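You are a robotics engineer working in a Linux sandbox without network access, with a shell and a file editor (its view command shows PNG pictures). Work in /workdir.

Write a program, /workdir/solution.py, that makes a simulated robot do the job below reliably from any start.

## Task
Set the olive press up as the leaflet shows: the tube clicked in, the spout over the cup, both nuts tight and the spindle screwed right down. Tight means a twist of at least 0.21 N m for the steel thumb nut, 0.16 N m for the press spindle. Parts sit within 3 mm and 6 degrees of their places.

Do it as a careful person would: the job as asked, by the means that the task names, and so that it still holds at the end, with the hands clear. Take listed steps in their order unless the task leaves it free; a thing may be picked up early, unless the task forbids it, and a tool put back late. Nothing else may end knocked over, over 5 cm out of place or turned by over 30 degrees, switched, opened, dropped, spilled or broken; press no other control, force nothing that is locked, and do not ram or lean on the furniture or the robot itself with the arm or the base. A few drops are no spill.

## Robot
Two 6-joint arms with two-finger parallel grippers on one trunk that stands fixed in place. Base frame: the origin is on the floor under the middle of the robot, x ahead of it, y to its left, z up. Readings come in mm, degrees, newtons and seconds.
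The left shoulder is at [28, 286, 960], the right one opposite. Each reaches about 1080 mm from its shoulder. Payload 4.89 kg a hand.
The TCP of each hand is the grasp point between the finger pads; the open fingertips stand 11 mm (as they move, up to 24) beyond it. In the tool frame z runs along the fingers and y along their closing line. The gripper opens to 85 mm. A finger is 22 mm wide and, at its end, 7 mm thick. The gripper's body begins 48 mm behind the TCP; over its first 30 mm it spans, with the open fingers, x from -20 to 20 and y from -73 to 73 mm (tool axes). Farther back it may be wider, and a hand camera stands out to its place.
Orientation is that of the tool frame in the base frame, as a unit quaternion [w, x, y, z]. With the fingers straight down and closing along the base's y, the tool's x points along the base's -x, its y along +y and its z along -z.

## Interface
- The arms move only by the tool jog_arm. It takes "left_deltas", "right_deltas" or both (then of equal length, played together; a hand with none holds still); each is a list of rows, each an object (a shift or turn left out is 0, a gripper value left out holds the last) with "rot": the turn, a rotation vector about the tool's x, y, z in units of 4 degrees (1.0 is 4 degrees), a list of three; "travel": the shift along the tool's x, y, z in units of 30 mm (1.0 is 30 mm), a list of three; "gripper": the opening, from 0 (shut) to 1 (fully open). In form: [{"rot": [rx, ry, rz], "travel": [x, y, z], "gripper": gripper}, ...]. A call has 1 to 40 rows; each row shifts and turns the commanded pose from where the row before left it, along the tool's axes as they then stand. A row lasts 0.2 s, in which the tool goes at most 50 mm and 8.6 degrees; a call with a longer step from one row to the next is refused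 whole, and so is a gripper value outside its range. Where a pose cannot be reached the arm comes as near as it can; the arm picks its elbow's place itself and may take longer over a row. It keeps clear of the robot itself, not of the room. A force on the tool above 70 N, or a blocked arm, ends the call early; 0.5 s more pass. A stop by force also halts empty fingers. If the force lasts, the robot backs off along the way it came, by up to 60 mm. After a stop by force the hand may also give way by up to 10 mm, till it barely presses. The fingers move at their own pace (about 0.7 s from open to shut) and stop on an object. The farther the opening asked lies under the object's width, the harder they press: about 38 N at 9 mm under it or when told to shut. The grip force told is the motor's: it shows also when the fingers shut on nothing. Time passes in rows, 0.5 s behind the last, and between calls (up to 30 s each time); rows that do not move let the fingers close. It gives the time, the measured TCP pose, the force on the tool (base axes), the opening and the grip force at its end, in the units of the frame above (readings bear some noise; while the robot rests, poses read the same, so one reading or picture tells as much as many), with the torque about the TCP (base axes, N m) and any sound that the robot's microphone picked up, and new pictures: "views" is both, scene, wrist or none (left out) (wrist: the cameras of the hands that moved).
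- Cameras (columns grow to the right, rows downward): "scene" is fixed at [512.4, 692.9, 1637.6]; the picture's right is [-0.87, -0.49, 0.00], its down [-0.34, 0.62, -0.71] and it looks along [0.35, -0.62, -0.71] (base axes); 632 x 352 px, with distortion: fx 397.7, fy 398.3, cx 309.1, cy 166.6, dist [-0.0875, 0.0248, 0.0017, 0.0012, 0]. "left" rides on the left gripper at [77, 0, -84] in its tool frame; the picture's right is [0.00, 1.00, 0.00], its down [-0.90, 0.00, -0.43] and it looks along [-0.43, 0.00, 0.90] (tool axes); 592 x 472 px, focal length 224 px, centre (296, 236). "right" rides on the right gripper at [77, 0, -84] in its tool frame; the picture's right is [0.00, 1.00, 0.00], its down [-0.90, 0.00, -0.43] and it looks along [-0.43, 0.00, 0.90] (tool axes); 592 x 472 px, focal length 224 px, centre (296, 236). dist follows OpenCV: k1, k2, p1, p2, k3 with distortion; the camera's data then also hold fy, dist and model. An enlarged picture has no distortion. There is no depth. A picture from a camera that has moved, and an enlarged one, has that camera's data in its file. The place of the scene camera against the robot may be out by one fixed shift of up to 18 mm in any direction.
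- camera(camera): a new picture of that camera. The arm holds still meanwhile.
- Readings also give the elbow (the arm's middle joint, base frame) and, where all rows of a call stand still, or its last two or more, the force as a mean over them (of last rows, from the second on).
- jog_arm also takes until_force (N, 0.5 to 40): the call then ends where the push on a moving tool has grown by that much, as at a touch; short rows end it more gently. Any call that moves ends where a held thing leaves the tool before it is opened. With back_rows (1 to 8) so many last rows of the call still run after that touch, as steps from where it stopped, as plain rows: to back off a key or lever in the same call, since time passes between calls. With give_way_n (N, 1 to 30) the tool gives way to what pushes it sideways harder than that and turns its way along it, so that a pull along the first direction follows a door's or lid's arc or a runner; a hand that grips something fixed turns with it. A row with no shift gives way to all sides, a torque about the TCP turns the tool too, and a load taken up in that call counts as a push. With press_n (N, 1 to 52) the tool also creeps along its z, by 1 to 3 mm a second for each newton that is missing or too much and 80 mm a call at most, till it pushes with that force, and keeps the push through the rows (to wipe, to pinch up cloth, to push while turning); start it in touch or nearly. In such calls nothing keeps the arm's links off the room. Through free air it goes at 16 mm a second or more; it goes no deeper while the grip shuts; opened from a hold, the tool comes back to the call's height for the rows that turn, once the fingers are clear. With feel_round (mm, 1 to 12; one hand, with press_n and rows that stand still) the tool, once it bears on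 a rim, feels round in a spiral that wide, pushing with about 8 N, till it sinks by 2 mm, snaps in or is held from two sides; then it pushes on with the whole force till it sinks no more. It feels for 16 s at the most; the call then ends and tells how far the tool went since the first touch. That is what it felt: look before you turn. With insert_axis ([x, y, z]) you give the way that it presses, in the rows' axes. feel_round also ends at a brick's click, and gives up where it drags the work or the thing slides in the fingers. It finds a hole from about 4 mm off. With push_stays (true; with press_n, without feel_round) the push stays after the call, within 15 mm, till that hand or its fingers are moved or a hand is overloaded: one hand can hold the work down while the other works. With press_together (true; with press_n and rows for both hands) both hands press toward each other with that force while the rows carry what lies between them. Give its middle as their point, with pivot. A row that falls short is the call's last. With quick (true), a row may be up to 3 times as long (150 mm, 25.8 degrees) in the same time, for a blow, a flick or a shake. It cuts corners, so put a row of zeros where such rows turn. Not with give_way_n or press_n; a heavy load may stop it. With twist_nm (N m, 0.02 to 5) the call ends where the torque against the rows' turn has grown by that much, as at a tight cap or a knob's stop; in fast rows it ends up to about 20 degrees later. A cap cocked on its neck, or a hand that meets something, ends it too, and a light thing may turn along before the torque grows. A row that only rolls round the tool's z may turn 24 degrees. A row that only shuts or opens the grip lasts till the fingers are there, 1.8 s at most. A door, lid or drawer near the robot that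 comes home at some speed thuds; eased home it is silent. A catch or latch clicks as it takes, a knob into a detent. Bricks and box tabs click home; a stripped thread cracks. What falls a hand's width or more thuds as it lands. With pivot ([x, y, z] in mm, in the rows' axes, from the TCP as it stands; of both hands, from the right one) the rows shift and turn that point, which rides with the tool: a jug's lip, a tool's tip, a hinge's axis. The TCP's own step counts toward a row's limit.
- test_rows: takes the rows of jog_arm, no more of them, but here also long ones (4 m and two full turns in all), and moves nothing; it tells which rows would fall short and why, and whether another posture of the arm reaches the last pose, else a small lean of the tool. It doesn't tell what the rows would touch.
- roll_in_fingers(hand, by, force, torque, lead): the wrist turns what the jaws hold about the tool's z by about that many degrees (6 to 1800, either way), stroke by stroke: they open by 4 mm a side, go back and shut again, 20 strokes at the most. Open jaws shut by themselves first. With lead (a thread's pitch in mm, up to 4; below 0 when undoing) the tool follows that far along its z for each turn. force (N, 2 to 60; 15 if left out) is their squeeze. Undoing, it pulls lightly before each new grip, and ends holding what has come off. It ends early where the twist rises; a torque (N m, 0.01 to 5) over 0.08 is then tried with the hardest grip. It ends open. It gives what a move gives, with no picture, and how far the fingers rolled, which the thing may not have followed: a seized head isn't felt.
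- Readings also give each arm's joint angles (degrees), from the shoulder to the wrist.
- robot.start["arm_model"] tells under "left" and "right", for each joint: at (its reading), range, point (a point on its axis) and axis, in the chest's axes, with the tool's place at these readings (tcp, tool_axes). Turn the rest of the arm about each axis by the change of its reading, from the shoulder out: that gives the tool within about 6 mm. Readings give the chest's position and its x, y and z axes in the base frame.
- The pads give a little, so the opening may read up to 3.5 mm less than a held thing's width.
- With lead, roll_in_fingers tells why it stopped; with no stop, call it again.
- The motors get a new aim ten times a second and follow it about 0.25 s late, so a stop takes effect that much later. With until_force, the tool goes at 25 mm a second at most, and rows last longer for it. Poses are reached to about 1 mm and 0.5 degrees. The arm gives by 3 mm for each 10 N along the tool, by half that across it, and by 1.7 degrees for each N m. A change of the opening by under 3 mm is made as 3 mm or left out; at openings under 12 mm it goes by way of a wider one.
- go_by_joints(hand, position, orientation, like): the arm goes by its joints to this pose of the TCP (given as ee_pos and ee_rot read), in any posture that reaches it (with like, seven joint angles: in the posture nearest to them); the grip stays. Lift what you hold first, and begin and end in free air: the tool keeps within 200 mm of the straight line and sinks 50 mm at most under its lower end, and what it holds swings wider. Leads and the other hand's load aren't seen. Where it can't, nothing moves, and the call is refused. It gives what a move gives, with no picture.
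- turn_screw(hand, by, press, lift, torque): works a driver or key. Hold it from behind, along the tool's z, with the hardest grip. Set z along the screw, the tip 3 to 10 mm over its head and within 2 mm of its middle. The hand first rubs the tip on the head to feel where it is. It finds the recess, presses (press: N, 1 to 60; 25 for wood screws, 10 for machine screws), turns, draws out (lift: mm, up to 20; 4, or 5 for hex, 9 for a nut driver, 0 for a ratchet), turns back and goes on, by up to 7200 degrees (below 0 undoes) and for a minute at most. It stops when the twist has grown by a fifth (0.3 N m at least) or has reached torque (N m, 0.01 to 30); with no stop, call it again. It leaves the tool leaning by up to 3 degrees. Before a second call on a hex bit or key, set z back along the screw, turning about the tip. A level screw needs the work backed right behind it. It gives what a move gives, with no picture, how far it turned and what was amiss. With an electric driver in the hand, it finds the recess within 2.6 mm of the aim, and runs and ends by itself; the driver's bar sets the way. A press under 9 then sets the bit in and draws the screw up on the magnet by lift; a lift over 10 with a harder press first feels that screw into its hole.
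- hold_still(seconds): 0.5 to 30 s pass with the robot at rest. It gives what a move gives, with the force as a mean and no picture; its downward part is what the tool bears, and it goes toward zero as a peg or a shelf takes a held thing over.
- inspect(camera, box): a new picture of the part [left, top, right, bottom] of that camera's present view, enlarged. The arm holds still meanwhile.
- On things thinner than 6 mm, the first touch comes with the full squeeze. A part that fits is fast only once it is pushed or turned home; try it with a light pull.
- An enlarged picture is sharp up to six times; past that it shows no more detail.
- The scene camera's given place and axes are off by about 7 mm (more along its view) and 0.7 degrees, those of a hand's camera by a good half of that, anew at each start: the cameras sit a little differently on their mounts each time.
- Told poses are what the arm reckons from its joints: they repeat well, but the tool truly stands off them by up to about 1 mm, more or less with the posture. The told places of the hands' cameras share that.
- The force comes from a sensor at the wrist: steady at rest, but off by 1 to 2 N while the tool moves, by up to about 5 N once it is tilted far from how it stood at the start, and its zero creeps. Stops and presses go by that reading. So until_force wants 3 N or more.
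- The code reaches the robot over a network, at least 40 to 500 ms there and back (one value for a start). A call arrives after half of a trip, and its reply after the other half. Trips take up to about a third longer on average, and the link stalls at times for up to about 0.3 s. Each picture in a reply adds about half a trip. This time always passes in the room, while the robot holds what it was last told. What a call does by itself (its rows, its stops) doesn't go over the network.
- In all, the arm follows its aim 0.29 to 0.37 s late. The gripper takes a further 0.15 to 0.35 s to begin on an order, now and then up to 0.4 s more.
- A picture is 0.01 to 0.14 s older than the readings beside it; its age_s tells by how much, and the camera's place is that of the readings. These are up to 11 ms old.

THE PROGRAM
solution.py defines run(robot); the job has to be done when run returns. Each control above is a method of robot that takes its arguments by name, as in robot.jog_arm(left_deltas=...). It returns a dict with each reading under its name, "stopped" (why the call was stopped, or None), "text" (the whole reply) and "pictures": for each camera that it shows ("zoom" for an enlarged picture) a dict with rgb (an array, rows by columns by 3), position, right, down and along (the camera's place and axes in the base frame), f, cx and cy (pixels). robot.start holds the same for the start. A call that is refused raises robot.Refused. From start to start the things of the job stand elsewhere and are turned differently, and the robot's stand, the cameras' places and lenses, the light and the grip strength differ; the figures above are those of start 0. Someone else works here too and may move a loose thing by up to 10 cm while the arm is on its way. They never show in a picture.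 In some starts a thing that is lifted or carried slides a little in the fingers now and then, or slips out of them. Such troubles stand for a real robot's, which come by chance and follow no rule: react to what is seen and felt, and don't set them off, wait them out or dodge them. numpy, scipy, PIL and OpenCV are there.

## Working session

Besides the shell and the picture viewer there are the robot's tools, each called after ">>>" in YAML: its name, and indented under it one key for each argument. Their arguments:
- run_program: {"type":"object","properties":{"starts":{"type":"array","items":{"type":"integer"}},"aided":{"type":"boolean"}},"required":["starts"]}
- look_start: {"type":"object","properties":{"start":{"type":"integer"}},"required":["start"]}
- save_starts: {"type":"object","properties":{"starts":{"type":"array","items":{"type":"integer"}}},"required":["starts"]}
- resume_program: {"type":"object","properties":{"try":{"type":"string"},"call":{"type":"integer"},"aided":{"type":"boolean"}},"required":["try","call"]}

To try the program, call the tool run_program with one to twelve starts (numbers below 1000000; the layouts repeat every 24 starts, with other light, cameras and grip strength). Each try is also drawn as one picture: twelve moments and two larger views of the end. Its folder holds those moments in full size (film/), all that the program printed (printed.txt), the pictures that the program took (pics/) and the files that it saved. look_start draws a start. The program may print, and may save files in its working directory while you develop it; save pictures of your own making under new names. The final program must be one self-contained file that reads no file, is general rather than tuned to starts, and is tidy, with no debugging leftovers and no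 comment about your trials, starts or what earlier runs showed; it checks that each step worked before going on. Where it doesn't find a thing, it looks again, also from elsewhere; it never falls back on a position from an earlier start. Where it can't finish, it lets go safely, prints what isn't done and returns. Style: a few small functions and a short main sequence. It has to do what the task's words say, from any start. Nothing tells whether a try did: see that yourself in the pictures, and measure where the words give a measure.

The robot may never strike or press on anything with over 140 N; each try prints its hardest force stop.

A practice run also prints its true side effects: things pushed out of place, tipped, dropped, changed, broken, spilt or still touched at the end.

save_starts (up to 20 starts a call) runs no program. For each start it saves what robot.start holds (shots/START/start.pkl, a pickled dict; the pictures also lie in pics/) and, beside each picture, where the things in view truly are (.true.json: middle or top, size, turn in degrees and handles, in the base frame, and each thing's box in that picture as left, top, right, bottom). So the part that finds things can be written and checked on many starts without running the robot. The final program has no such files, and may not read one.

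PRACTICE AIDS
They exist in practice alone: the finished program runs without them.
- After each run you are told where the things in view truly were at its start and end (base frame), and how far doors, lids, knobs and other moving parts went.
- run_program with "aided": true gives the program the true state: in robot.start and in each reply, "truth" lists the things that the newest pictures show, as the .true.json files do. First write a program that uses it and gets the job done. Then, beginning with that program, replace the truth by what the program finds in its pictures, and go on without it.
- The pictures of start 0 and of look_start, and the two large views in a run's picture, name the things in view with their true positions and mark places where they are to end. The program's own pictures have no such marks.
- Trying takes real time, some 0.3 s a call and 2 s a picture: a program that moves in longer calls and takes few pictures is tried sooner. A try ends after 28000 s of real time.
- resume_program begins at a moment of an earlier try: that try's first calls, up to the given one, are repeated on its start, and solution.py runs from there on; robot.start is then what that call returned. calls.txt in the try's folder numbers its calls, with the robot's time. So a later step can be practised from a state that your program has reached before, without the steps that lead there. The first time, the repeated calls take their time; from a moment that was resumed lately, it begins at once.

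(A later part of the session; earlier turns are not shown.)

>>> run_program:
  starts: [120,121,122,123,124,125,126,127,128,129,130,131]

```text
start 120: the program ran to its end; ended at 2218 s after 950 calls; force stops 0; side effects: none; picture: runs/042_start120/film.png
truly, at the start (base frame, mm): blue tasting cup middle [898.0, 396.0, 763.0], turned -112.0 degrees; spouted oil pan middle [830.0, 234.0, 752.0], turned -97.0 degrees; woven press mat middle [927.0, -250.0, 806.0], turned -16.0 degrees; woven press mat middle [913.0, -300.0, 806.0], turned -16.0 degrees; steel press disc middle [871.0, -450.0, 806.0], turned -16.0 degrees; woven press mat middle [899.0, -350.0, 806.0], turned -16.0 degrees; woven press mat middle [885.0, -400.0, 806.0], turned -16.0 degrees; wooden pressure block middle [708.0, -277.0, 758.0], turned -121.0 degrees; red cross beam middle [1030.0, 297.0, 752.0], turned 66.0 degrees; centre tube middle [692.0, 248.0, 751.0], turned 73.0 degrees; steel thumb nut middle [656.0, -437.0, 748.0], turned -103.0 degrees; steel thumb nut middle [723.0, -400.0, 748.0], turned -131.0 degrees; press spindle middle [727.0, -472.0, 781.0], turned -97.0 degrees; spindle block middle [727.0, -472.0, 755.0], turned -97.0 degrees; mat rack middle [899.0, -350.0, 761.0], turned -106.0 degrees
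truly, at the end (base frame, mm): blue tasting cup middle [753.0, -50.0, 777.0], turned -132.0 degrees; spouted oil pan middle [857.0, -50.0, 822.0], turned -90.0 degrees; woven press mat middle [870.0, -50.0, 853.0], turned 75.0 degrees; woven press mat middle [869.0, -50.0, 843.0], turned -5.0 degrees; steel press disc middle [870.0, -52.0, 836.0], turned 56.0 degrees; woven press mat middle [870.0, -51.0, 829.0], turned 56.0 degrees; woven press mat middle [869.0, -51.0, 819.0], turned 57.0 degrees; wooden pressure block middle [871.0, -49.0, 876.0], turned -102.0 degrees; red cross beam middle [870.0, -50.0, 916.0], turned -91.0 degrees; centre tube middle [871.0, -50.0, 845.0], turned 146.0 degrees; steel thumb nut middle [870.0, 55.0, 936.0], turned -86.0 degrees; steel thumb nut middle [870.0, -155.0, 936.0], turned -25.0 degrees; press spindle middle [870.0, -50.0, 932.0], turned -90.0 degrees; spindle block middle [727.0, -472.0, 755.0], turned -97.0 degrees; mat rack middle [899.0, -350.0, 761.0], turned -106.0 degrees
The press is set up.

start 121: the program ran to its end; ended at 2023 s after 927 calls; force stops 0; side effects: none; picture: runs/042_start121/film.png
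truly, at the start (base frame, mm): blue tasting cup middle [796.0, 456.0, 763.0], turned 71.0 degrees; spouted oil pan middle [726.0, 211.0, 752.0], turned -81.0 degrees; woven press mat middle [933.0, -246.0, 806.0], turned -5.0 degrees; woven press mat middle [928.0, -297.0, 806.0], turned -5.0 degrees; steel press disc middle [914.0, -453.0, 806.0], turned -5.0 degrees; woven press mat middle [923.0, -349.0, 806.0], turned -5.0 degrees; woven press mat middle [919.0, -401.0, 806.0], turned -5.0 degrees; wooden pressure block middle [713.0, -242.0, 758.0], turned -143.0 degrees; red cross beam middle [977.0, 360.0, 752.0], turned -155.0 degrees; centre tube middle [696.0, 414.0, 751.0], turned 80.0 degrees; steel thumb nut middle [679.0, -410.0, 748.0], turned 164.0 degrees; steel thumb nut middle [755.0, -359.0, 748.0], turned -71.0 degrees; press spindle middle [774.0, -566.0, 757.0], turned -114.0 degrees
truly, at the end (base frame, mm): blue tasting cup middle [754.0, -51.0, 777.0], turned 61.0 degrees; spouted oil pan middle [857.0, -50.0, 822.0], turned -90.0 degrees; woven press mat middle [870.0, -51.0, 853.0], turned 66.0 degrees; woven press mat middle [870.0, -51.0, 829.0], turned 5.0 degrees; steel press disc middle [870.0, -51.0, 836.0], turned 55.0 degrees; woven press mat middle [870.0, -51.0, 819.0], turned 3.0 degrees; woven press mat middle [870.0, -51.0, 843.0], turned 44.0 degrees; wooden pressure block middle [871.0, -50.0, 876.0], turned -163.0 degrees; red cross beam middle [869.0, -51.0, 916.0], turned 90.0 degrees; centre tube middle [871.0, -50.0, 845.0], turned 145.0 degrees; steel thumb nut middle [870.0, 55.0, 936.0], turned -176.0 degrees; steel thumb nut middle [870.0, -155.0, 936.0], turned -45.0 degrees; press spindle middle [869.0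, -51.0, 932.0], turned 156.0 degrees; spindle block middle [750.0, -462.0, 755.0], turned -90.0 degrees
The press is set up.

start 122: the program ran to its end; ended at 2438 s after 1433 calls; force stops 0; side effects: none; picture: runs/042_start122/film.png
truly, at the start (base frame, mm): blue tasting cup middle [851.0, 450.0, 763.0], turned -118.0 degrees; spouted oil pan middle [719.0, 306.0, 752.0], turned -80.0 degrees; woven press mat middle [916.0, -132.0, 806.0], turned 5.0 degrees; woven press mat middle [921.0, -184.0, 806.0], turned 5.0 degrees; steel press disc middle [936.0, -339.0, 806.0], turned 5.0 degrees; woven press mat middle [926.0, -236.0, 806.0], turned 5.0 degrees; woven press mat middle [931.0, -288.0, 806.0], turned 5.0 degrees; wooden pressure block middle [659.0, -138.0, 758.0], turned -17.0 degrees; red cross beam middle [990.0, 434.0, 752.0], turned 90.0 degrees; centre tube middle [735.0, 498.0, 751.0], turned -74.0 degrees; steel thumb nut middle [646.0, -257.0, 748.0], turned 146.0 degrees; steel thumb nut middle [779.0, -250.0, 748.0], turned 120.0 degrees; press spindle middle [721.0, -377.0, 776.0], turned 80.0 degrees
truly, at the end (base frame, mm): blue tasting cup middle [753.0, 50.0, 777.0], turned -139.0 degrees; spouted oil pan middle [856.0, 50.0, 822.0], turned -90.0 degrees; woven press mat middle [869.0, 49.0, 843.0], turned -15.0 degrees; woven press mat middle [869.0, 49.0, 829.0], turned 65.0 degrees; steel press disc middle [869.0, 49.0, 836.0], turned -5.0 degrees; woven press mat middle [869.0, 49.0, 853.0], turned -15.0 degrees; woven press mat middle [869.0, 49.0, 819.0], turned 0.0 degrees; wooden pressure block middle [871.0, 49.0, 876.0], turned -9.0 degrees; red cross beam middle [869.0, 49.0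, 916.0], turned -90.0 degrees; centre tube middle [871.0, 50.0, 845.0], turned 173.0 degrees; steel thumb nut middle [870.0, 155.0, 936.0], turned 162.0 degrees; steel thumb nut middle [870.0, -55.0, 936.0], turned 137.0 degrees; press spindle middle [869.0, 49.0, 932.0], turned 99.0 degrees; spindle block middle [685.0, -370.0, 755.0], turned -108.0 degrees
Mishap: the fingers missed the block.
The press is set up.

start 123: the program ran to its end; ended at 2037 s after 896 calls; force stops 0; side effects: none; picture: runs/042_start123/film.png
truly, at the start (base frame, mm): blue tasting cup middle [832.0, 429.0, 763.0], turned 1.0 degrees; spouted oil pan middle [752.0, 218.0, 752.0], turned -77.0 degrees; woven press mat middle [896.0, -235.0, 806.0], turned 10.0 degrees; woven press mat middle [905.0, -286.0, 806.0], turned 10.0 degrees; steel press disc middle [932.0, -440.0, 806.0], turned 10.0 degrees; woven press mat middle [914.0, -338.0, 806.0], turned 10.0 degrees; woven press mat middle [923.0, -389.0, 806.0], turned 10.0 degrees; wooden pressure block middle [678.0, -253.0, 758.0], turned 53.0 degrees; red cross beam middle [977.0, 328.0, 752.0], turned -119.0 degrees; centre tube middle [709.0, 405.0, 751.0], turned -148.0 degrees; steel thumb nut middle [700.0, -392.0, 748.0], turned 0.0 degrees; steel thumb nut middle [796.0, -314.0, 748.0], turned -106.0 degrees; press spindle middle [768.0, -559.0, 757.0], turned 95.0 degrees
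truly, at the end (base frame, mm): blue tasting cup middle [753.0, -51.0, 777.0], turned -9.0 degrees; spouted oil pan middle [857.0, -50.0, 822.0], turned -90.0 degrees; woven press mat middle [870.0, -50.0, 853.0], turned -5.0 degrees; woven press mat middle [870.0, -51.0, 829.0], turned 5.0 degrees; steel press disc middle [870.0, -50.0, 836.0], turned -9.0 degrees; woven press mat middle [870.0, -51.0, 843.0], turned -5.0 degrees; woven press mat middle [870.0, -51.0, 819.0], turned 50.0 degrees; wooden pressure block middle [872.0, -50.0, 876.0], turned 63.0 degrees; red cross beam middle [871.0, -50.0, 916.0], turned 90.0 degrees; centre tube middle [872.0, -50.0, 845.0], turned 140.0 degrees; steel thumb nut middle [870.0, 55.0, 936.0], turned 20.0 degrees; steel thumb nut middle [870.0, -155.0, 936.0], turned -101.0 degrees; press spindle middle [871.0, -50.0, 932.0], turned 92.0 degrees; spindle block middle [750.0, -462.0, 755.0], turned -90.0 degrees
The press is set up.

start 124: the program ran to its end; ended at 2218 s after 1029 calls; force stops 0; side effects: none; picture: runs/042_start124/film.png
truly, at the start (base frame, mm): blue tasting cup middle [805.0, 431.0, 763.0], turned -49.0 degrees; spouted oil pan middle [730.0, 237.0, 752.0], turned 29.0 degrees; woven press mat middle [916.0, -229.0, 806.0], turned -7.0 degrees; woven press mat middle [910.0, -281.0, 806.0], turned -7.0 degrees; steel press disc middle [890.0, -435.0, 806.0], turned -7.0 degrees; woven press mat middle [903.0, -332.0, 806.0], turned -7.0 degrees; woven press mat middle [896.0, -384.0, 806.0], turned -7.0 degrees; wooden pressure block middle [743.0, -237.0, 758.0], turned -89.0 degrees; red cross beam middle [1051.0, 363.0, 752.0], turned -95.0 degrees;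 centre tube middle [704.0, 456.0, 751.0], turned -61.0 degrees; steel thumb nut middle [657.0, -368.0, 748.0], turned 69.0 degrees; steel thumb nut middle [640.0, -287.0, 748.0], turned 94.0 degrees; press spindle middle [789.0, -511.0, 757.0], turned -87.0 degrees
truly, at the end (base frame, mm): blue tasting cup middle [753.0, 0.0, 777.0], turned -69.0 degrees; spouted oil pan middle [856.0, 0.0, 822.0], turned -90.0 degrees; woven press mat middle [868.0, 0.0, 853.0], turned -56.0 degrees; woven press mat middle [869.0, -1.0, 843.0], turned -5.0 degrees; steel press disc middle [868.0, -1.0, 836.0], turned 3.0 degrees; woven press mat middle [870.0, 0.0, 829.0], turned 4.0 degrees; woven press mat middle [868.0, -1.0, 819.0], turned 4.0 degrees; wooden pressure block middle [871.0, 0.0, 876.0], turned -69.0 degrees; red cross beam middle [869.0, 0.0, 916.0], turned -90.0 degrees; centre tube middle [870.0, 0.0, 845.0], turned 154.0 degrees; steel thumb nut middle [870.0, -105.0, 936.0], turned 104.0 degrees; steel thumb nut middle [870.0, 105.0, 936.0], turned 112.0 degrees; press spindle middle [869.0, 0.0, 932.0], turned 97.0 degrees; spindle block middle [750.0, -412.0, 755.0], turned -90.0 degrees; mat rack middle [903.0, -333.0, 761.0], turned -97.0 degrees
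Mishap: the tube is no longer where it was.
Mishap: the right arm did not get through (stopped in row 5 (right hand): the held thing left the tool; the commanded pose is now the measured one).
Mishap: the right arm did not get through (stopped in row 5 (right hand): the held thing left the tool; the commanded pose is now the measured one).
The press is set up.

start 125: the program ran to its end; ended at 3531 s after 2015 calls; force stops 0; side effects: none; picture: runs/042_start125/film.png
truly, at the start (base frame, mm): blue tasting cup middle [823.0, 451.0, 763.0], turned -91.0 degrees; spouted oil pan middle [758.0, 275.0, 752.0], turned 84.0 degrees; woven press mat middle [933.0, -233.0, 806.0], turned 0.0 degrees; woven press mat middle [933.0, -285.0, 806.0], turned 0.0 degrees; steel press disc middle [932.0, -441.0, 806.0], turned 0.0 degrees; woven press mat middle [933.0, -337.0, 806.0], turned 0.0 degrees; woven press mat middle [932.0, -389.0, 806.0], turned 0.0 degrees; wooden pressure block middle [780.0, -222.0, 758.0], turned -84.0 degrees; red cross beam middle [923.0, 354.0, 752.0], turned 85.0 degrees; centre tube middle [738.0, 464.0, 751.0], turned -15.0 degrees; steel thumb nut middle [654.0, -344.0, 748.0], turned 178.0 degrees; steel thumb nut middle [790.0, -323.0, 748.0], turned 89.0 degrees; press spindle middle [806.0, -532.0, 757.0], turned -121.0 degrees; spindle block middle [750.0, -412.0, 755.0], turned -90.0 degrees
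truly, at the end (base frame, mm): blue tasting cup middle [754.0, 1.0, 777.0], turned -101.0 degrees; spouted oil pan middle [856.0, 0.0, 822.0], turned -91.0 degrees; woven press mat middle [869.0, -1.0, 853.0], turned -15.0 degrees; woven press mat middle [869.0, -1.0, 819.0], turned 0.0 degrees; steel press disc middle [869.0, 0.0, 836.0], turned 5.0 degrees; woven press mat middle [869.0, -1.0, 829.0], turned 55.0 degrees; woven press mat middle [870.0, -1.0, 843.0], turned 16.0 degrees; wooden pressure block middle [871.0, 1.0, 876.0], turned -74.0 degrees; red cross beam middle [870.0, -1.0, 916.0], turned -90.0 degrees; centre tube middle [871.0, 0.0, 845.0], turned 148.0 degrees; steel thumb nut middle [870.0, 105.0, 936.0], turned -152.0 degrees; steel thumb nut middle [870.0, -105.0, 936.0], turned 144.0 degrees; press spindle middle [870.0, -1.0, 932.0], turned 91.0 degrees; spindle block middle [750.0, -412.0, 755.0], turned -90.0 degrees
The press is set up.

start 126: the program ran to its end; ended at 2071 s after 924 calls; force stops 0; side effects: none; picture: runs/042_start126/film.png
truly, at the start (base frame, mm): blue tasting cup middle [747.0, 442.0, 763.0], turned -171.0 degrees; spouted oil pan middle [737.0, 251.0, 752.0], turned -86.0 degrees; woven press mat middle [906.0, -206.0, 806.0], turned 2.0 degrees; woven press mat middle [908.0, -257.0, 806.0], turned 2.0 degrees; steel press disc middle [915.0, -413.0, 806.0], turned 2.0 degrees; woven press mat middle [911.0, -309.0, 806.0], turned 2.0 degrees; woven press mat middle [913.0, -361.0, 806.0], turned 2.0 degrees; wooden pressure block middle [716.0, -201.0, 758.0], turned -42.0 degrees; red cross beam middle [987.0, 388.0, 752.0], turned 33.0 degrees; centre tube middle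 [642.0, 380.0, 751.0], turned -21.0 degrees; steel thumb nut middle [721.0, -330.0, 748.0], turned 65.0 degrees; steel thumb nut middle [786.0, -340.0, 748.0], turned 71.0 degrees; press spindle middle [795.0, -465.0, 757.0], turned -1.0 degrees
truly, at the end (base frame, mm): blue tasting cup middle [753.0, 0.0, 777.0], turned 179.0 degrees; spouted oil pan middle [856.0, 0.0, 822.0], turned -89.0 degrees; woven press mat middle [869.0, -1.0, 819.0], turned 1.0 degrees; woven press mat middle [869.0, -1.0, 853.0], turned -5.0 degrees; steel press disc middle [869.0, -1.0, 836.0], turned 5.0 degrees; woven press mat middle [869.0, -1.0, 829.0], turned 56.0 degrees; woven press mat middle [869.0, -1.0, 843.0], turned -4.0 degrees; wooden pressure block middle [870.0, 0.0, 876.0], turned -31.0 degrees; red cross beam middle [870.0, -1.0, 916.0], turned -90.0 degrees; centre tube middle [870.0, 0.0, 845.0], turned 148.0 degrees; steel thumb nut middle [870.0, 105.0, 936.0], turned 124.0 degrees; steel thumb nut middle [870.0, -105.0, 936.0], turned -131.0 degrees; press spindle middle [870.0, -1.0, 932.0], turned 90.0 degrees; spindle block middle [750.0, -412.0, 755.0], turned -90.0 degrees; mat rack middle [911.0, -310.0, 761.0], turned -88.0 degrees
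Mishap: the beam is no longer where it was.
The press is set up.

start 127: the program ran to its end; ended at 1248 s after 584 calls; force stops 0; side effects: none; picture: runs/042_start127/film.png
truly, at the start (base frame, mm): blue tasting cup middle [751.0, 337.0, 763.0], turned 70.0 degrees; spouted oil pan middle [809.0, 148.0, 752.0], turned -89.0 degrees; woven press mat middle [952.0, -291.0, 806.0], turned 1.0 degrees; woven press mat middle [953.0, -343.0, 806.0], turned 1.0 degrees; steel press disc middle [955.0, -499.0, 806.0], turned 1.0 degrees; woven press mat middle [953.0, -395.0, 806.0], turned 1.0 degrees; woven press mat middle [954.0, -447.0, 806.0], turned 1.0 degrees; wooden pressure block middle [688.0, -330.0, 758.0], turned -68.0 degrees; red cross beam middle [1020.0, 251.0, 752.0], turned -128.0 degrees; centre tube middle [667.0, 224.0, 751.0], turned 113.0 degrees; steel thumb nut middle [677.0, -505.0, 748.0], turned -82.0 degrees; steel thumb nut middle [800.0, -308.0, 748.0], turned -68.0 degrees; press spindle middle [892.0, -605.0, 757.0], turned 56.0 degrees; spindle block middle [750.0, -512.0, 755.0], turned -90.0 degrees
truly, at the end (base frame, mm): blue tasting cup middle [753.0, -100.0, 777.0], turned 64.0 degrees; spouted oil pan middle [856.0, -100.0, 822.0], turned -90.0 degrees; woven press mat middle [871.0, -100.0, 853.0], turned -25.0 degrees; woven press mat middle [869.0, -100.0, 843.0], turned 2.0 degrees; steel press disc middle [869.0, -101.0, 836.0], turned 65.0 degrees; woven press mat middle [869.0, -101.0, 819.0], turned 56.0 degrees; woven press mat middle [868.0, -100.0, 829.0], turned 55.0 degrees; wooden pressure block middle [871.0, -100.0, 876.0], turned -58.0 degrees; red cross beam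 middle [1094.0, 237.0, 752.0], turned -130.0 degrees; centre tube middle [870.0, -100.0, 845.0], turned -124.0 degrees; steel thumb nut middle [677.0, -505.0, 748.0], turned -82.0 degrees; steel thumb nut middle [800.0, -308.0, 748.0], turned -68.0 degrees; press spindle middle [892.0, -605.0, 757.0], turned 56.0 degrees; spindle block middle [750.0, -512.0, 755.0], turned -90.0 degrees
Mishap: the left arm did not get through (stopped in row 17 (left hand): the held thing left the tool; the commanded pose is now the measured one).
Mishap: the fingers missed the beam.
Mishap: the beam is no longer where it was.
Mishap: the beam is no longer where it was.
Mishap: the beam is no longer where it was.
Mishap: the beam is no longer where it was.
Mishap: the beam is no longer where it was.
Mishap: the beam is no longer where it was.
Not done: the beam is not in its place. Still to be fitted: beam, nut, nut, spindle.

start 128: the program ran to its end; ended at 939 s after 479 calls; force stops 0; side effects: none; picture: runs/042_start128/film.png
truly, at the start (base frame, mm): blue tasting cup middle [926.0, 401.0, 763.0], turned -28.0 degrees; spouted oil pan middle [788.0, 182.0, 752.0], turned 33.0 degrees; woven press mat middle [910.0, -283.0, 806.0], turned 2.0 degrees; woven press mat middle [912.0, -335.0, 806.0], turned 2.0 degrees; steel press disc middle [919.0, -491.0, 806.0], turned 2.0 degrees; woven press mat middle [915.0, -387.0, 806.0], turned 2.0 degrees; woven press mat middle [917.0, -439.0, 806.0], turned 2.0 degrees; wooden pressure block middle [752.0, -267.0, 758.0], turned -171.0 degrees; red cross beam middle [1021.0, 125.0, 752.0], turned -65.0 degrees; centre tube middle [787.0, 438.0, 751.0], turned 67.0 degrees; steel thumb nut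 middle [691.0, -385.0, 748.0], turned 115.0 degrees; steel thumb nut middle [806.0, -387.0, 748.0], turned 74.0 degrees; press spindle middle [716.0, -482.0, 757.0], turned 33.0 degrees
truly, at the end (base frame, mm): blue tasting cup middle [802.0, -50.0, 777.0], turned -48.0 degrees; spouted oil pan middle [906.0, -50.0, 822.0], turned -91.0 degrees; woven press mat middle [919.0, -51.0, 853.0], turned -6.0 degrees; woven press mat middle [919.0, -52.0, 819.0], turned 7.0 degrees; steel press disc middle [919.0, -51.0, 836.0], turned 54.0 degrees; woven press mat middle [919.0, -52.0, 829.0], turned 7.0 degrees; woven press mat middle [919.0, -51.0, 843.0], turned -6.0 degrees; wooden pressure block middle [920.0, -50.0, 876.0], turned -160.0 degrees; red cross beam middle [1021.0, 125.0, 752.0], turned -65.0 degrees; centre tube middle [921.0, -50.0, 845.0], turned 173.0 degrees; steel thumb nut middle [691.0, -385.0, 748.0], turned 115.0 degrees; steel thumb nut middle [806.0, -387.0, 748.0], turned 74.0 degrees; press spindle middle [716.0, -482.0, 757.0], turned 33.0 degrees; spindle block middle [756.0, -455.0, 755.0], turned -88.0 degrees; mat rack middle [915.0, -387.0, 761.0], turned -88.0 degrees
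Mishap: there is no way to take the beam.
Mishap: there is no way to take the beam.
Mishap: there is no way to take the beam.
Mishap: there is no way to take the beam.
Mishap: there is no way to take the beam.
Mishap: there is no way to take the beam.
Mishap: there is no way to take the beam.
Not done: the beam is not in its place. Still to be fitted: beam, nut, nut, spindle.

start 129: the program ran to its end; ended at 2248 s after 1042 calls; force stops 0; side effects: none; picture: runs/042_start129/film.png
truly, at the start (base frame, mm): blue tasting cup middle [915.0, 458.0, 763.0], turned 124.0 degrees; spouted oil pan middle [718.0, 236.0, 752.0], turned 13.0 degrees; woven press mat middle [927.0, -224.0, 806.0], turned 5.0 degrees; woven press mat middle [932.0, -276.0, 806.0], turned 5.0 degrees; steel press disc middle [947.0, -431.0, 806.0], turned 5.0 degrees; woven press mat middle [937.0, -328.0, 806.0], turned 5.0 degrees; woven press mat middle [942.0, -380.0, 806.0], turned 5.0 degrees; wooden pressure block middle [728.0, -269.0, 758.0], turned 133.0 degrees; red cross beam middle [1018.0, 303.0, 752.0], turned 136.0 degrees; centre tube middle [692.0, 410.0, 751.0], turned -107.0 degrees; steel thumb nut middle [669.0, -398.0, 748.0], turned -119.0 degrees; steel thumb nut middle [748.0, -395.0, 748.0], turned 62.0 degrees; press spindle middle [840.0, -559.0, 757.0], turned -8.0 degrees
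truly, at the end (base frame, mm): blue tasting cup middle [753.0, -50.0, 777.0], turned 128.0 degrees; spouted oil pan middle [857.0, -50.0, 822.0], turned -90.0 degrees; woven press mat middle [870.0, -51.0, 853.0], turned -15.0 degrees; woven press mat middle [869.0, -51.0, 829.0], turned 55.0 degrees; steel press disc middle [870.0, -52.0, 836.0], turned 55.0 degrees; woven press mat middle [869.0, -51.0, 819.0], turned 53.0 degrees; woven press mat middle [870.0, -51.0, 843.0], turned -15.0 degrees; wooden pressure block middle [871.0, -49.0, 876.0], turned 153.0 degrees; red cross beam middle [869.0, -51.0, 916.0], turned 90.0 degrees; centre tube middle [871.0, -50.0, 845.0], turned -8.0 degrees; steel thumb nut middle [870.0, 55.0, 936.0], turned -100.0 degrees; steel thumb nut middle [870.0, -155.0, 936.0], turned 158.0 degrees; press spindle middle [869.0, -51.0, 932.0], turned 90.0 degrees; spindle block middle [750.0, -462.0, 755.0], turned -90.0 degrees
Mishap: the left arm did not get through (stopped in row 10 (left hand): the held thing left the tool; the commanded pose is now the measured one).
Mishap: the nut is no longer where it was.
The press is set up.

start 130: the program ran to its end; ended at 2078 s after 1030 calls; force stops 0; side effects: none; picture: runs/042_start130/film.png
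truly, at the start (base frame, mm): blue tasting cup middle [839.0, 324.0, 763.0], turned 126.0 degrees; spouted oil pan middle [735.0, 153.0, 752.0], turned -80.0 degrees; woven press mat middle [939.0, -331.0, 806.0], turned -11.0 degrees; woven press mat middle [930.0, -383.0, 806.0], turned -11.0 degrees; steel press disc middle [901.0, -536.0, 806.0], turned -11.0 degrees; woven press mat middle [920.0, -434.0, 806.0], turned -11.0 degrees; woven press mat middle [910.0, -485.0, 806.0], turned -11.0 degrees; wooden pressure block middle [656.0, -328.0, 758.0], turned 35.0 degrees; red cross beam middle [972.0, 232.0, 752.0], turned 99.0 degrees; centre tube middle [762.0, 424.0, 751.0], turned 75.0 degrees; steel thumb nut middle [665.0, -491.0, 748.0], turned -102.0 degrees; steel thumb nut middle [784.0, -367.0, 748.0], turned 3.0 degrees; press spindle middle [779.0, -498.0, 781.0], turned -90.0 degrees
truly, at the end (base frame, mm): blue tasting cup middle [753.0, -100.0, 777.0], turned 125.0 degrees; spouted oil pan middle [856.0, -100.0, 822.0], turned -91.0 degrees; woven press mat middle [869.0, -101.0, 853.0], turned -15.0 degrees; woven press mat middle [869.0, -101.0, 843.0], turned 55.0 degrees; steel press disc middle [869.0, -101.0, 836.0], turned 4.0 degrees; woven press mat middle [868.0, -101.0, 819.0], turned 59.0 degrees; woven press mat middle [869.0, -100.0, 829.0], turned 56.0 degrees; wooden pressure block middle [871.0, -100.0, 876.0], turned 45.0 degrees; red cross beam middle [870.0, -100.0, 916.0], turned 90.0 degrees; centre tube middle [870.0, -100.0, 845.0], turned 179.0 degrees; steel thumb nut middle [870.0, 5.0, 936.0], turned -74.0 degrees; steel thumb nut middle [870.0, -205.0, 936.0], turned 18.0 degrees; press spindle middle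 [870.0, -100.0, 932.0], turned -90.0 degrees; spindle block middle [779.0, -498.0, 755.0], turned -90.0 degrees
Mishap: the tube would not go into its place.
The press is set up.

start 131: the program ran to its end; ended at 2280 s after 1007 calls; force stops 0; side effects: none; picture: runs/042_start131/film.png
truly, at the start (base frame, mm): blue tasting cup middle [849.0, 457.0, 763.0], turned 171.0 degrees; spouted oil pan middle [775.0, 272.0, 752.0], turned -97.0 degrees; woven press mat middle [955.0, -221.0, 806.0], turned -16.0 degrees; woven press mat middle [941.0, -271.0, 806.0], turned -16.0 degrees; steel press disc middle [900.0, -421.0, 806.0], turned -16.0 degrees; woven press mat middle [928.0, -321.0, 806.0], turned -16.0 degrees; woven press mat middle [914.0, -371.0, 806.0], turned -16.0 degrees; wooden pressure block middle [698.0, -217.0, 758.0], turned 177.0 degrees; red cross beam middle [969.0, 320.0, 752.0], turned 102.0 degrees; centre tube middle [766.0, 441.0, 751.0], turned -135.0 degrees; steel thumb nut middle [656.0, -389.0, 748.0], turned 76.0 degrees; steel thumb nut middle [723.0, -338.0, 748.0], turned -44.0 degrees; press spindle middle [703.0, -503.0, 757.0], turned 58.0 degrees; spindle block middle [750.0, -412.0, 755.0], turned -90.0 degrees
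truly, at the end (base frame, mm): blue tasting cup middle [754.0, 0.0, 777.0], turned 162.0 degrees; spouted oil pan middle [857.0, 0.0, 822.0], turned -90.0 degrees; woven press mat middle [870.0, -1.0, 853.0], turned -50.0 degrees; woven press mat middle [870.0, -1.0, 843.0], turned -16.0 degrees; steel press disc middle [870.0, -1.0, 836.0], turned 4.0 degrees; woven press mat middle [870.0, -1.0, 819.0], turned 0.0 degrees; woven press mat middle [870.0, -1.0, 829.0], turned 3.0 degrees; wooden pressure block middle [871.0, 0.0, 876.0], turned -174.0 degrees; red cross beam middle [869.0, -1.0, 916.0], turned 90.0 degrees; centre tube middle [871.0, 0.0, 845.0], turned 145.0 degrees; steel thumb nut middle [870.0, 105.0, 936.0], turned 105.0 degrees; steel thumb nut middle [870.0, -105.0, 936.0], turned 20.0 degrees; press spindle middle [869.0, -1.0, 932.0], turned 91.0 degrees; spindle block middle [750.0, -412.0, 755.0], turned -90.0 degrees
Mishap: the fingers met something at the tube.
Mishap: the fingers met something at the tube.
Mishap: the right arm did not get through (stopped in row 6 (right hand): the held thing left the tool; the commanded pose is now the measured one).
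The press is set up.
```

```bash
cd /workdir && cp solution.py old/solution_042.py && ls src dev && wc -l src/* && tail -120 runs/042_start127/calls.txt | awk '{printf "%s:%s:%s  ", $1,$2,$4} END {print ""}'; ls runs/042_start127/pics | tail -70 | tr '\n' ' '; echo; tail -40 runs/042_start128/calls.txt | awk '{printf "%s:%s:%s  ", $1,$2,$4} END {print ""}'; ls runs/042_start128/pics | tail -30 | tr '\n' ' '
```

```text
dev:
b1.py
b2.py
b3.py
b4.py
b5.py
base.py
c1.py
c2.py
cal0.pkl
cal18.pkl
cal21.pkl
cal_0_left.pkl
cal_0_right.pkl
cal_18_left.pkl
cal_18_right.pkl
cal_21_left.pkl
cal_21_right.pkl
calpics0.pkl
common.py
dA.py
dB.py
drop.py
e1.py
f1.py
f2.py
f3.py
f4.py
full.py
g1.py
g2.py
g3.py
g4.py
g5.py
g6.py
g7.py
g8.py
h1.py
h2.py
h3.py
h7.py
harness.py
hold2.py
lg.sh
lib.py
lug.py
m1.py
m2.py
m3.py
m4.py
m5.py
m6.py
mock.py
mont.py
p1.py
p2.py
p3.py
p4.py
pan1.py
pan2.py
pan3.py
pan4.py
peek.py
res.py
s1.py
s2.py
s3.py
s4.py
s5.py
seen1.py
sub.py
t1.py
t10.py
t2.py
t3.py
t4.py
t5.py
t6.py
t7.py
t8.py
t9.py
v1.py
w1.py
w2.py
w3.py
w4.py

src:
00_head.py
10_pose.py
20_kin.py
30_pic.py
32_fit.py
34_shapes.py
36_find.py
40_arm.py
50_parts.py
60_look.py
70_handle.py
80_steps.py
90_main.py
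   21 src/00_head.py
   61 src/10_pose.py
   78 src/20_kin.py
   37 src/30_pic.py
  117 src/32_fit.py
  115 src/34_shapes.py
   74 src/36_find.py
  230 src/40_arm.py
  124 src/50_parts.py
  275 src/60_look.py
  247 src/70_handle.py
  183 src/80_steps.py
   14 src/90_main.py
 1576 total
465:1017.8:jog_arm  466:1020.8:jog_arm  467:1022.3:jog_arm  468:1022.6:inspect  469:1024.0:jog_arm  470:1025.7:jog_arm  471:1027.5:jog_arm  472:1030.4:jog_arm  473:1032.2:jog_arm  474:1033.9:jog_arm  475:1040.1:jog_arm  476:1041.7:jog_arm  477:1042.0:inspect  478:1042.4:inspect  479:1044.9:jog_arm  480:1046.7:jog_arm  481:1048.4:jog_arm  482:1050.1:jog_arm  483:1051.6:jog_arm  484:1053.2:jog_arm  485:1054.7:jog_arm  486:1056.2:jog_arm  487:1057.8:jog_arm  488:1059.3:jog_arm  489:1060.8:jog_arm  490:1062.4:jog_arm  491:1063.9:jog_arm  492:1065.4:jog_arm  493:1067.0:jog_arm  494:1068.1:jog_arm  495:1069.6:jog_arm  496:1072.0:jog_arm  497:1075.3:jog_arm  498:1077.1:jog_arm  499:1078.6:jog_arm  500:1078.9:inspect  501:1079.4:inspect  502:1081.3:jog_arm  503:1081.6:inspect  504:1082.1:inspect  505:1085.4:jog_arm  506:1087.0:jog_arm  507:1087.2:inspect  508:1092.3:inspect  509:1094.1:jog_arm  510:1097.5:jog_arm  511:1099.0:jog_arm  512:1099.3:inspect  513:1100.7:jog_arm  514:1103.6:jog_arm  515:1105.3:jog_arm  516:1107.0:jog_arm  517:1109.4:jog_arm  518:1112.7:jog_arm  519:1114.5:jog_arm  520:1116.0:jog_arm  521:1116.4:inspect  522:1120.4:inspect  523:1122.5:jog_arm  524:1126.0:jog_arm  525:1127.6:jog_arm  526:1127.9:inspect  527:1129.8:jog_arm  528:1132.2:jog_arm  529:1135.3:jog_arm  530:1136.8:jog_arm  531:1138.4:jog_arm  532:1138.7:inspect  533:1142.8:inspect  534:1144.9:jog_arm  535:1148.5:jog_arm  536:1150.0:jog_arm  537:1150.3:inspect  538:1152.1:jog_arm  539:1154.4:jog_arm  540:1157.6:jog_arm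  541:1159.1:jog_arm  542:1160.7:jog_arm  543:1160.9:inspect  544:1165.2:inspect  545:1167.2:jog_arm  546:1170.8:jog_arm  547:1172.4:jog_arm  548:1172.7:inspect  549:1174.5:jog_arm  550:1176.8:jog_arm  551:1179.9:jog_arm  552:1181.5:jog_arm  553:1183.0:jog_arm  554:1183.3:inspect  555:1187.5:inspect  556:1189.6:jog_arm  557:1193.2:jog_arm  558:1194.7:jog_arm  559:1195.0:inspect  560:1196.8:jog_arm  561:1199.1:jog_arm  562:1202.2:jog_arm  563:1203.8:jog_arm  564:1205.3:jog_arm  565:1205.7:inspect  566:1209.8:inspect  567:1211.8:jog_arm  568:1215.4:jog_arm  569:1216.9:jog_arm  570:1217.2:inspect  571:1219.0:jog_arm  572:1221.3:jog_arm  573:1224.5:jog_arm  574:1226.0:jog_arm  575:1227.6:jog_arm  576:1227.9:inspect  577:1231.9:inspect  578:1234.0:jog_arm  579:1237.5:jog_arm  580:1239.1:jog_arm  581:1239.5:inspect  582:1241.5:jog_arm  583:1243.8:jog_arm  584:1248.1:jog_arm  
483_zoom.json 483_zoom.png 506_zoom.json 506_zoom.png 507_zoom.json 507_zoom.png 510_zoom.json 510_zoom.png 511_zoom.json 511_zoom.png 515_zoom.json 515_zoom.png 516_zoom.json 516_zoom.png 520_zoom.json 520_zoom.png 529_zoom.json 529_zoom.png 530_zoom.json 530_zoom.png 553_zoom.json 553_zoom.png 554_zoom.json 554_zoom.png 556_zoom.json 556_zoom.png 557_zoom.json 557_zoom.png 560_zoom.json 560_zoom.png 561_zoom.json 561_zoom.png 565_zoom.json 565_zoom.png 574_zoom.json 574_zoom.png 575_zoom.json 575_zoom.png 580_zoom.json 580_zoom.png 586_zoom.json 586_zoom.png 587_zoom.json 587_zoom.png 591_zoom.json 591_zoom.png 597_zoom.json 597_zoom.png 598_zoom.json 598_zoom.png 602_zoom.json 602_zoom.png 609_zoom.json 609_zoom.png 610_zoom.json 610_zoom.png 614_zoom.json 614_zoom.png 620_zoom.json 620_zoom.png 621_zoom.json 621_zoom.png 625_zoom.json 625_zoom.png 631_zoom.json 631_zoom.png 632_zoom.json 632_zoom.png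 636_zoom.json 636_zoom.png 
440:835.4:jog_arm  441:836.7:jog_arm  442:838.0:jog_arm  443:839.4:jog_arm  444:840.7:jog_arm  445:842.0:jog_arm  446:842.9:jog_arm  447:844.2:jog_arm  448:846.4:jog_arm  449:849.3:jog_arm  450:850.6:jog_arm  451:851.9:jog_arm  452:852.0:inspect  453:852.2:inspect  454:853.8:jog_arm  455:853.9:inspect  456:854.0:inspect  457:857.0:jog_arm  458:858.3:jog_arm  459:858.4:inspect  460:864.9:inspect  461:870.2:jog_arm  462:870.3:inspect  463:876.4:inspect  464:882.0:jog_arm  465:882.1:inspect  466:887.6:inspect  467:893.3:jog_arm  468:893.5:inspect  469:899.1:inspect  470:904.6:jog_arm  471:904.8:inspect  472:910.7:inspect  473:916.2:jog_arm  474:916.2:inspect  475:922.0:inspect  476:926.9:jog_arm  477:927.0:inspect  478:932.2:inspect  479:939.4:jog_arm  
504_zoom.json 504_zoom.png 507_zoom.json 507_zoom.png 508_zoom.json 508_zoom.png 510_zoom.json 510_zoom.png 511_zoom.json 511_zoom.png 513_zoom.json 513_zoom.png 514_zoom.json 514_zoom.png 516_zoom.json 516_zoom.png 517_zoom.json 517_zoom.png 520_zoom.json 520_zoom.png 521_zoom.json 521_zoom.png 523_zoom.json 523_zoom.png 524_zoom.json 524_zoom.png 526_zoom.json 526_zoom.png 527_zoom.json 527_zoom.png 
```

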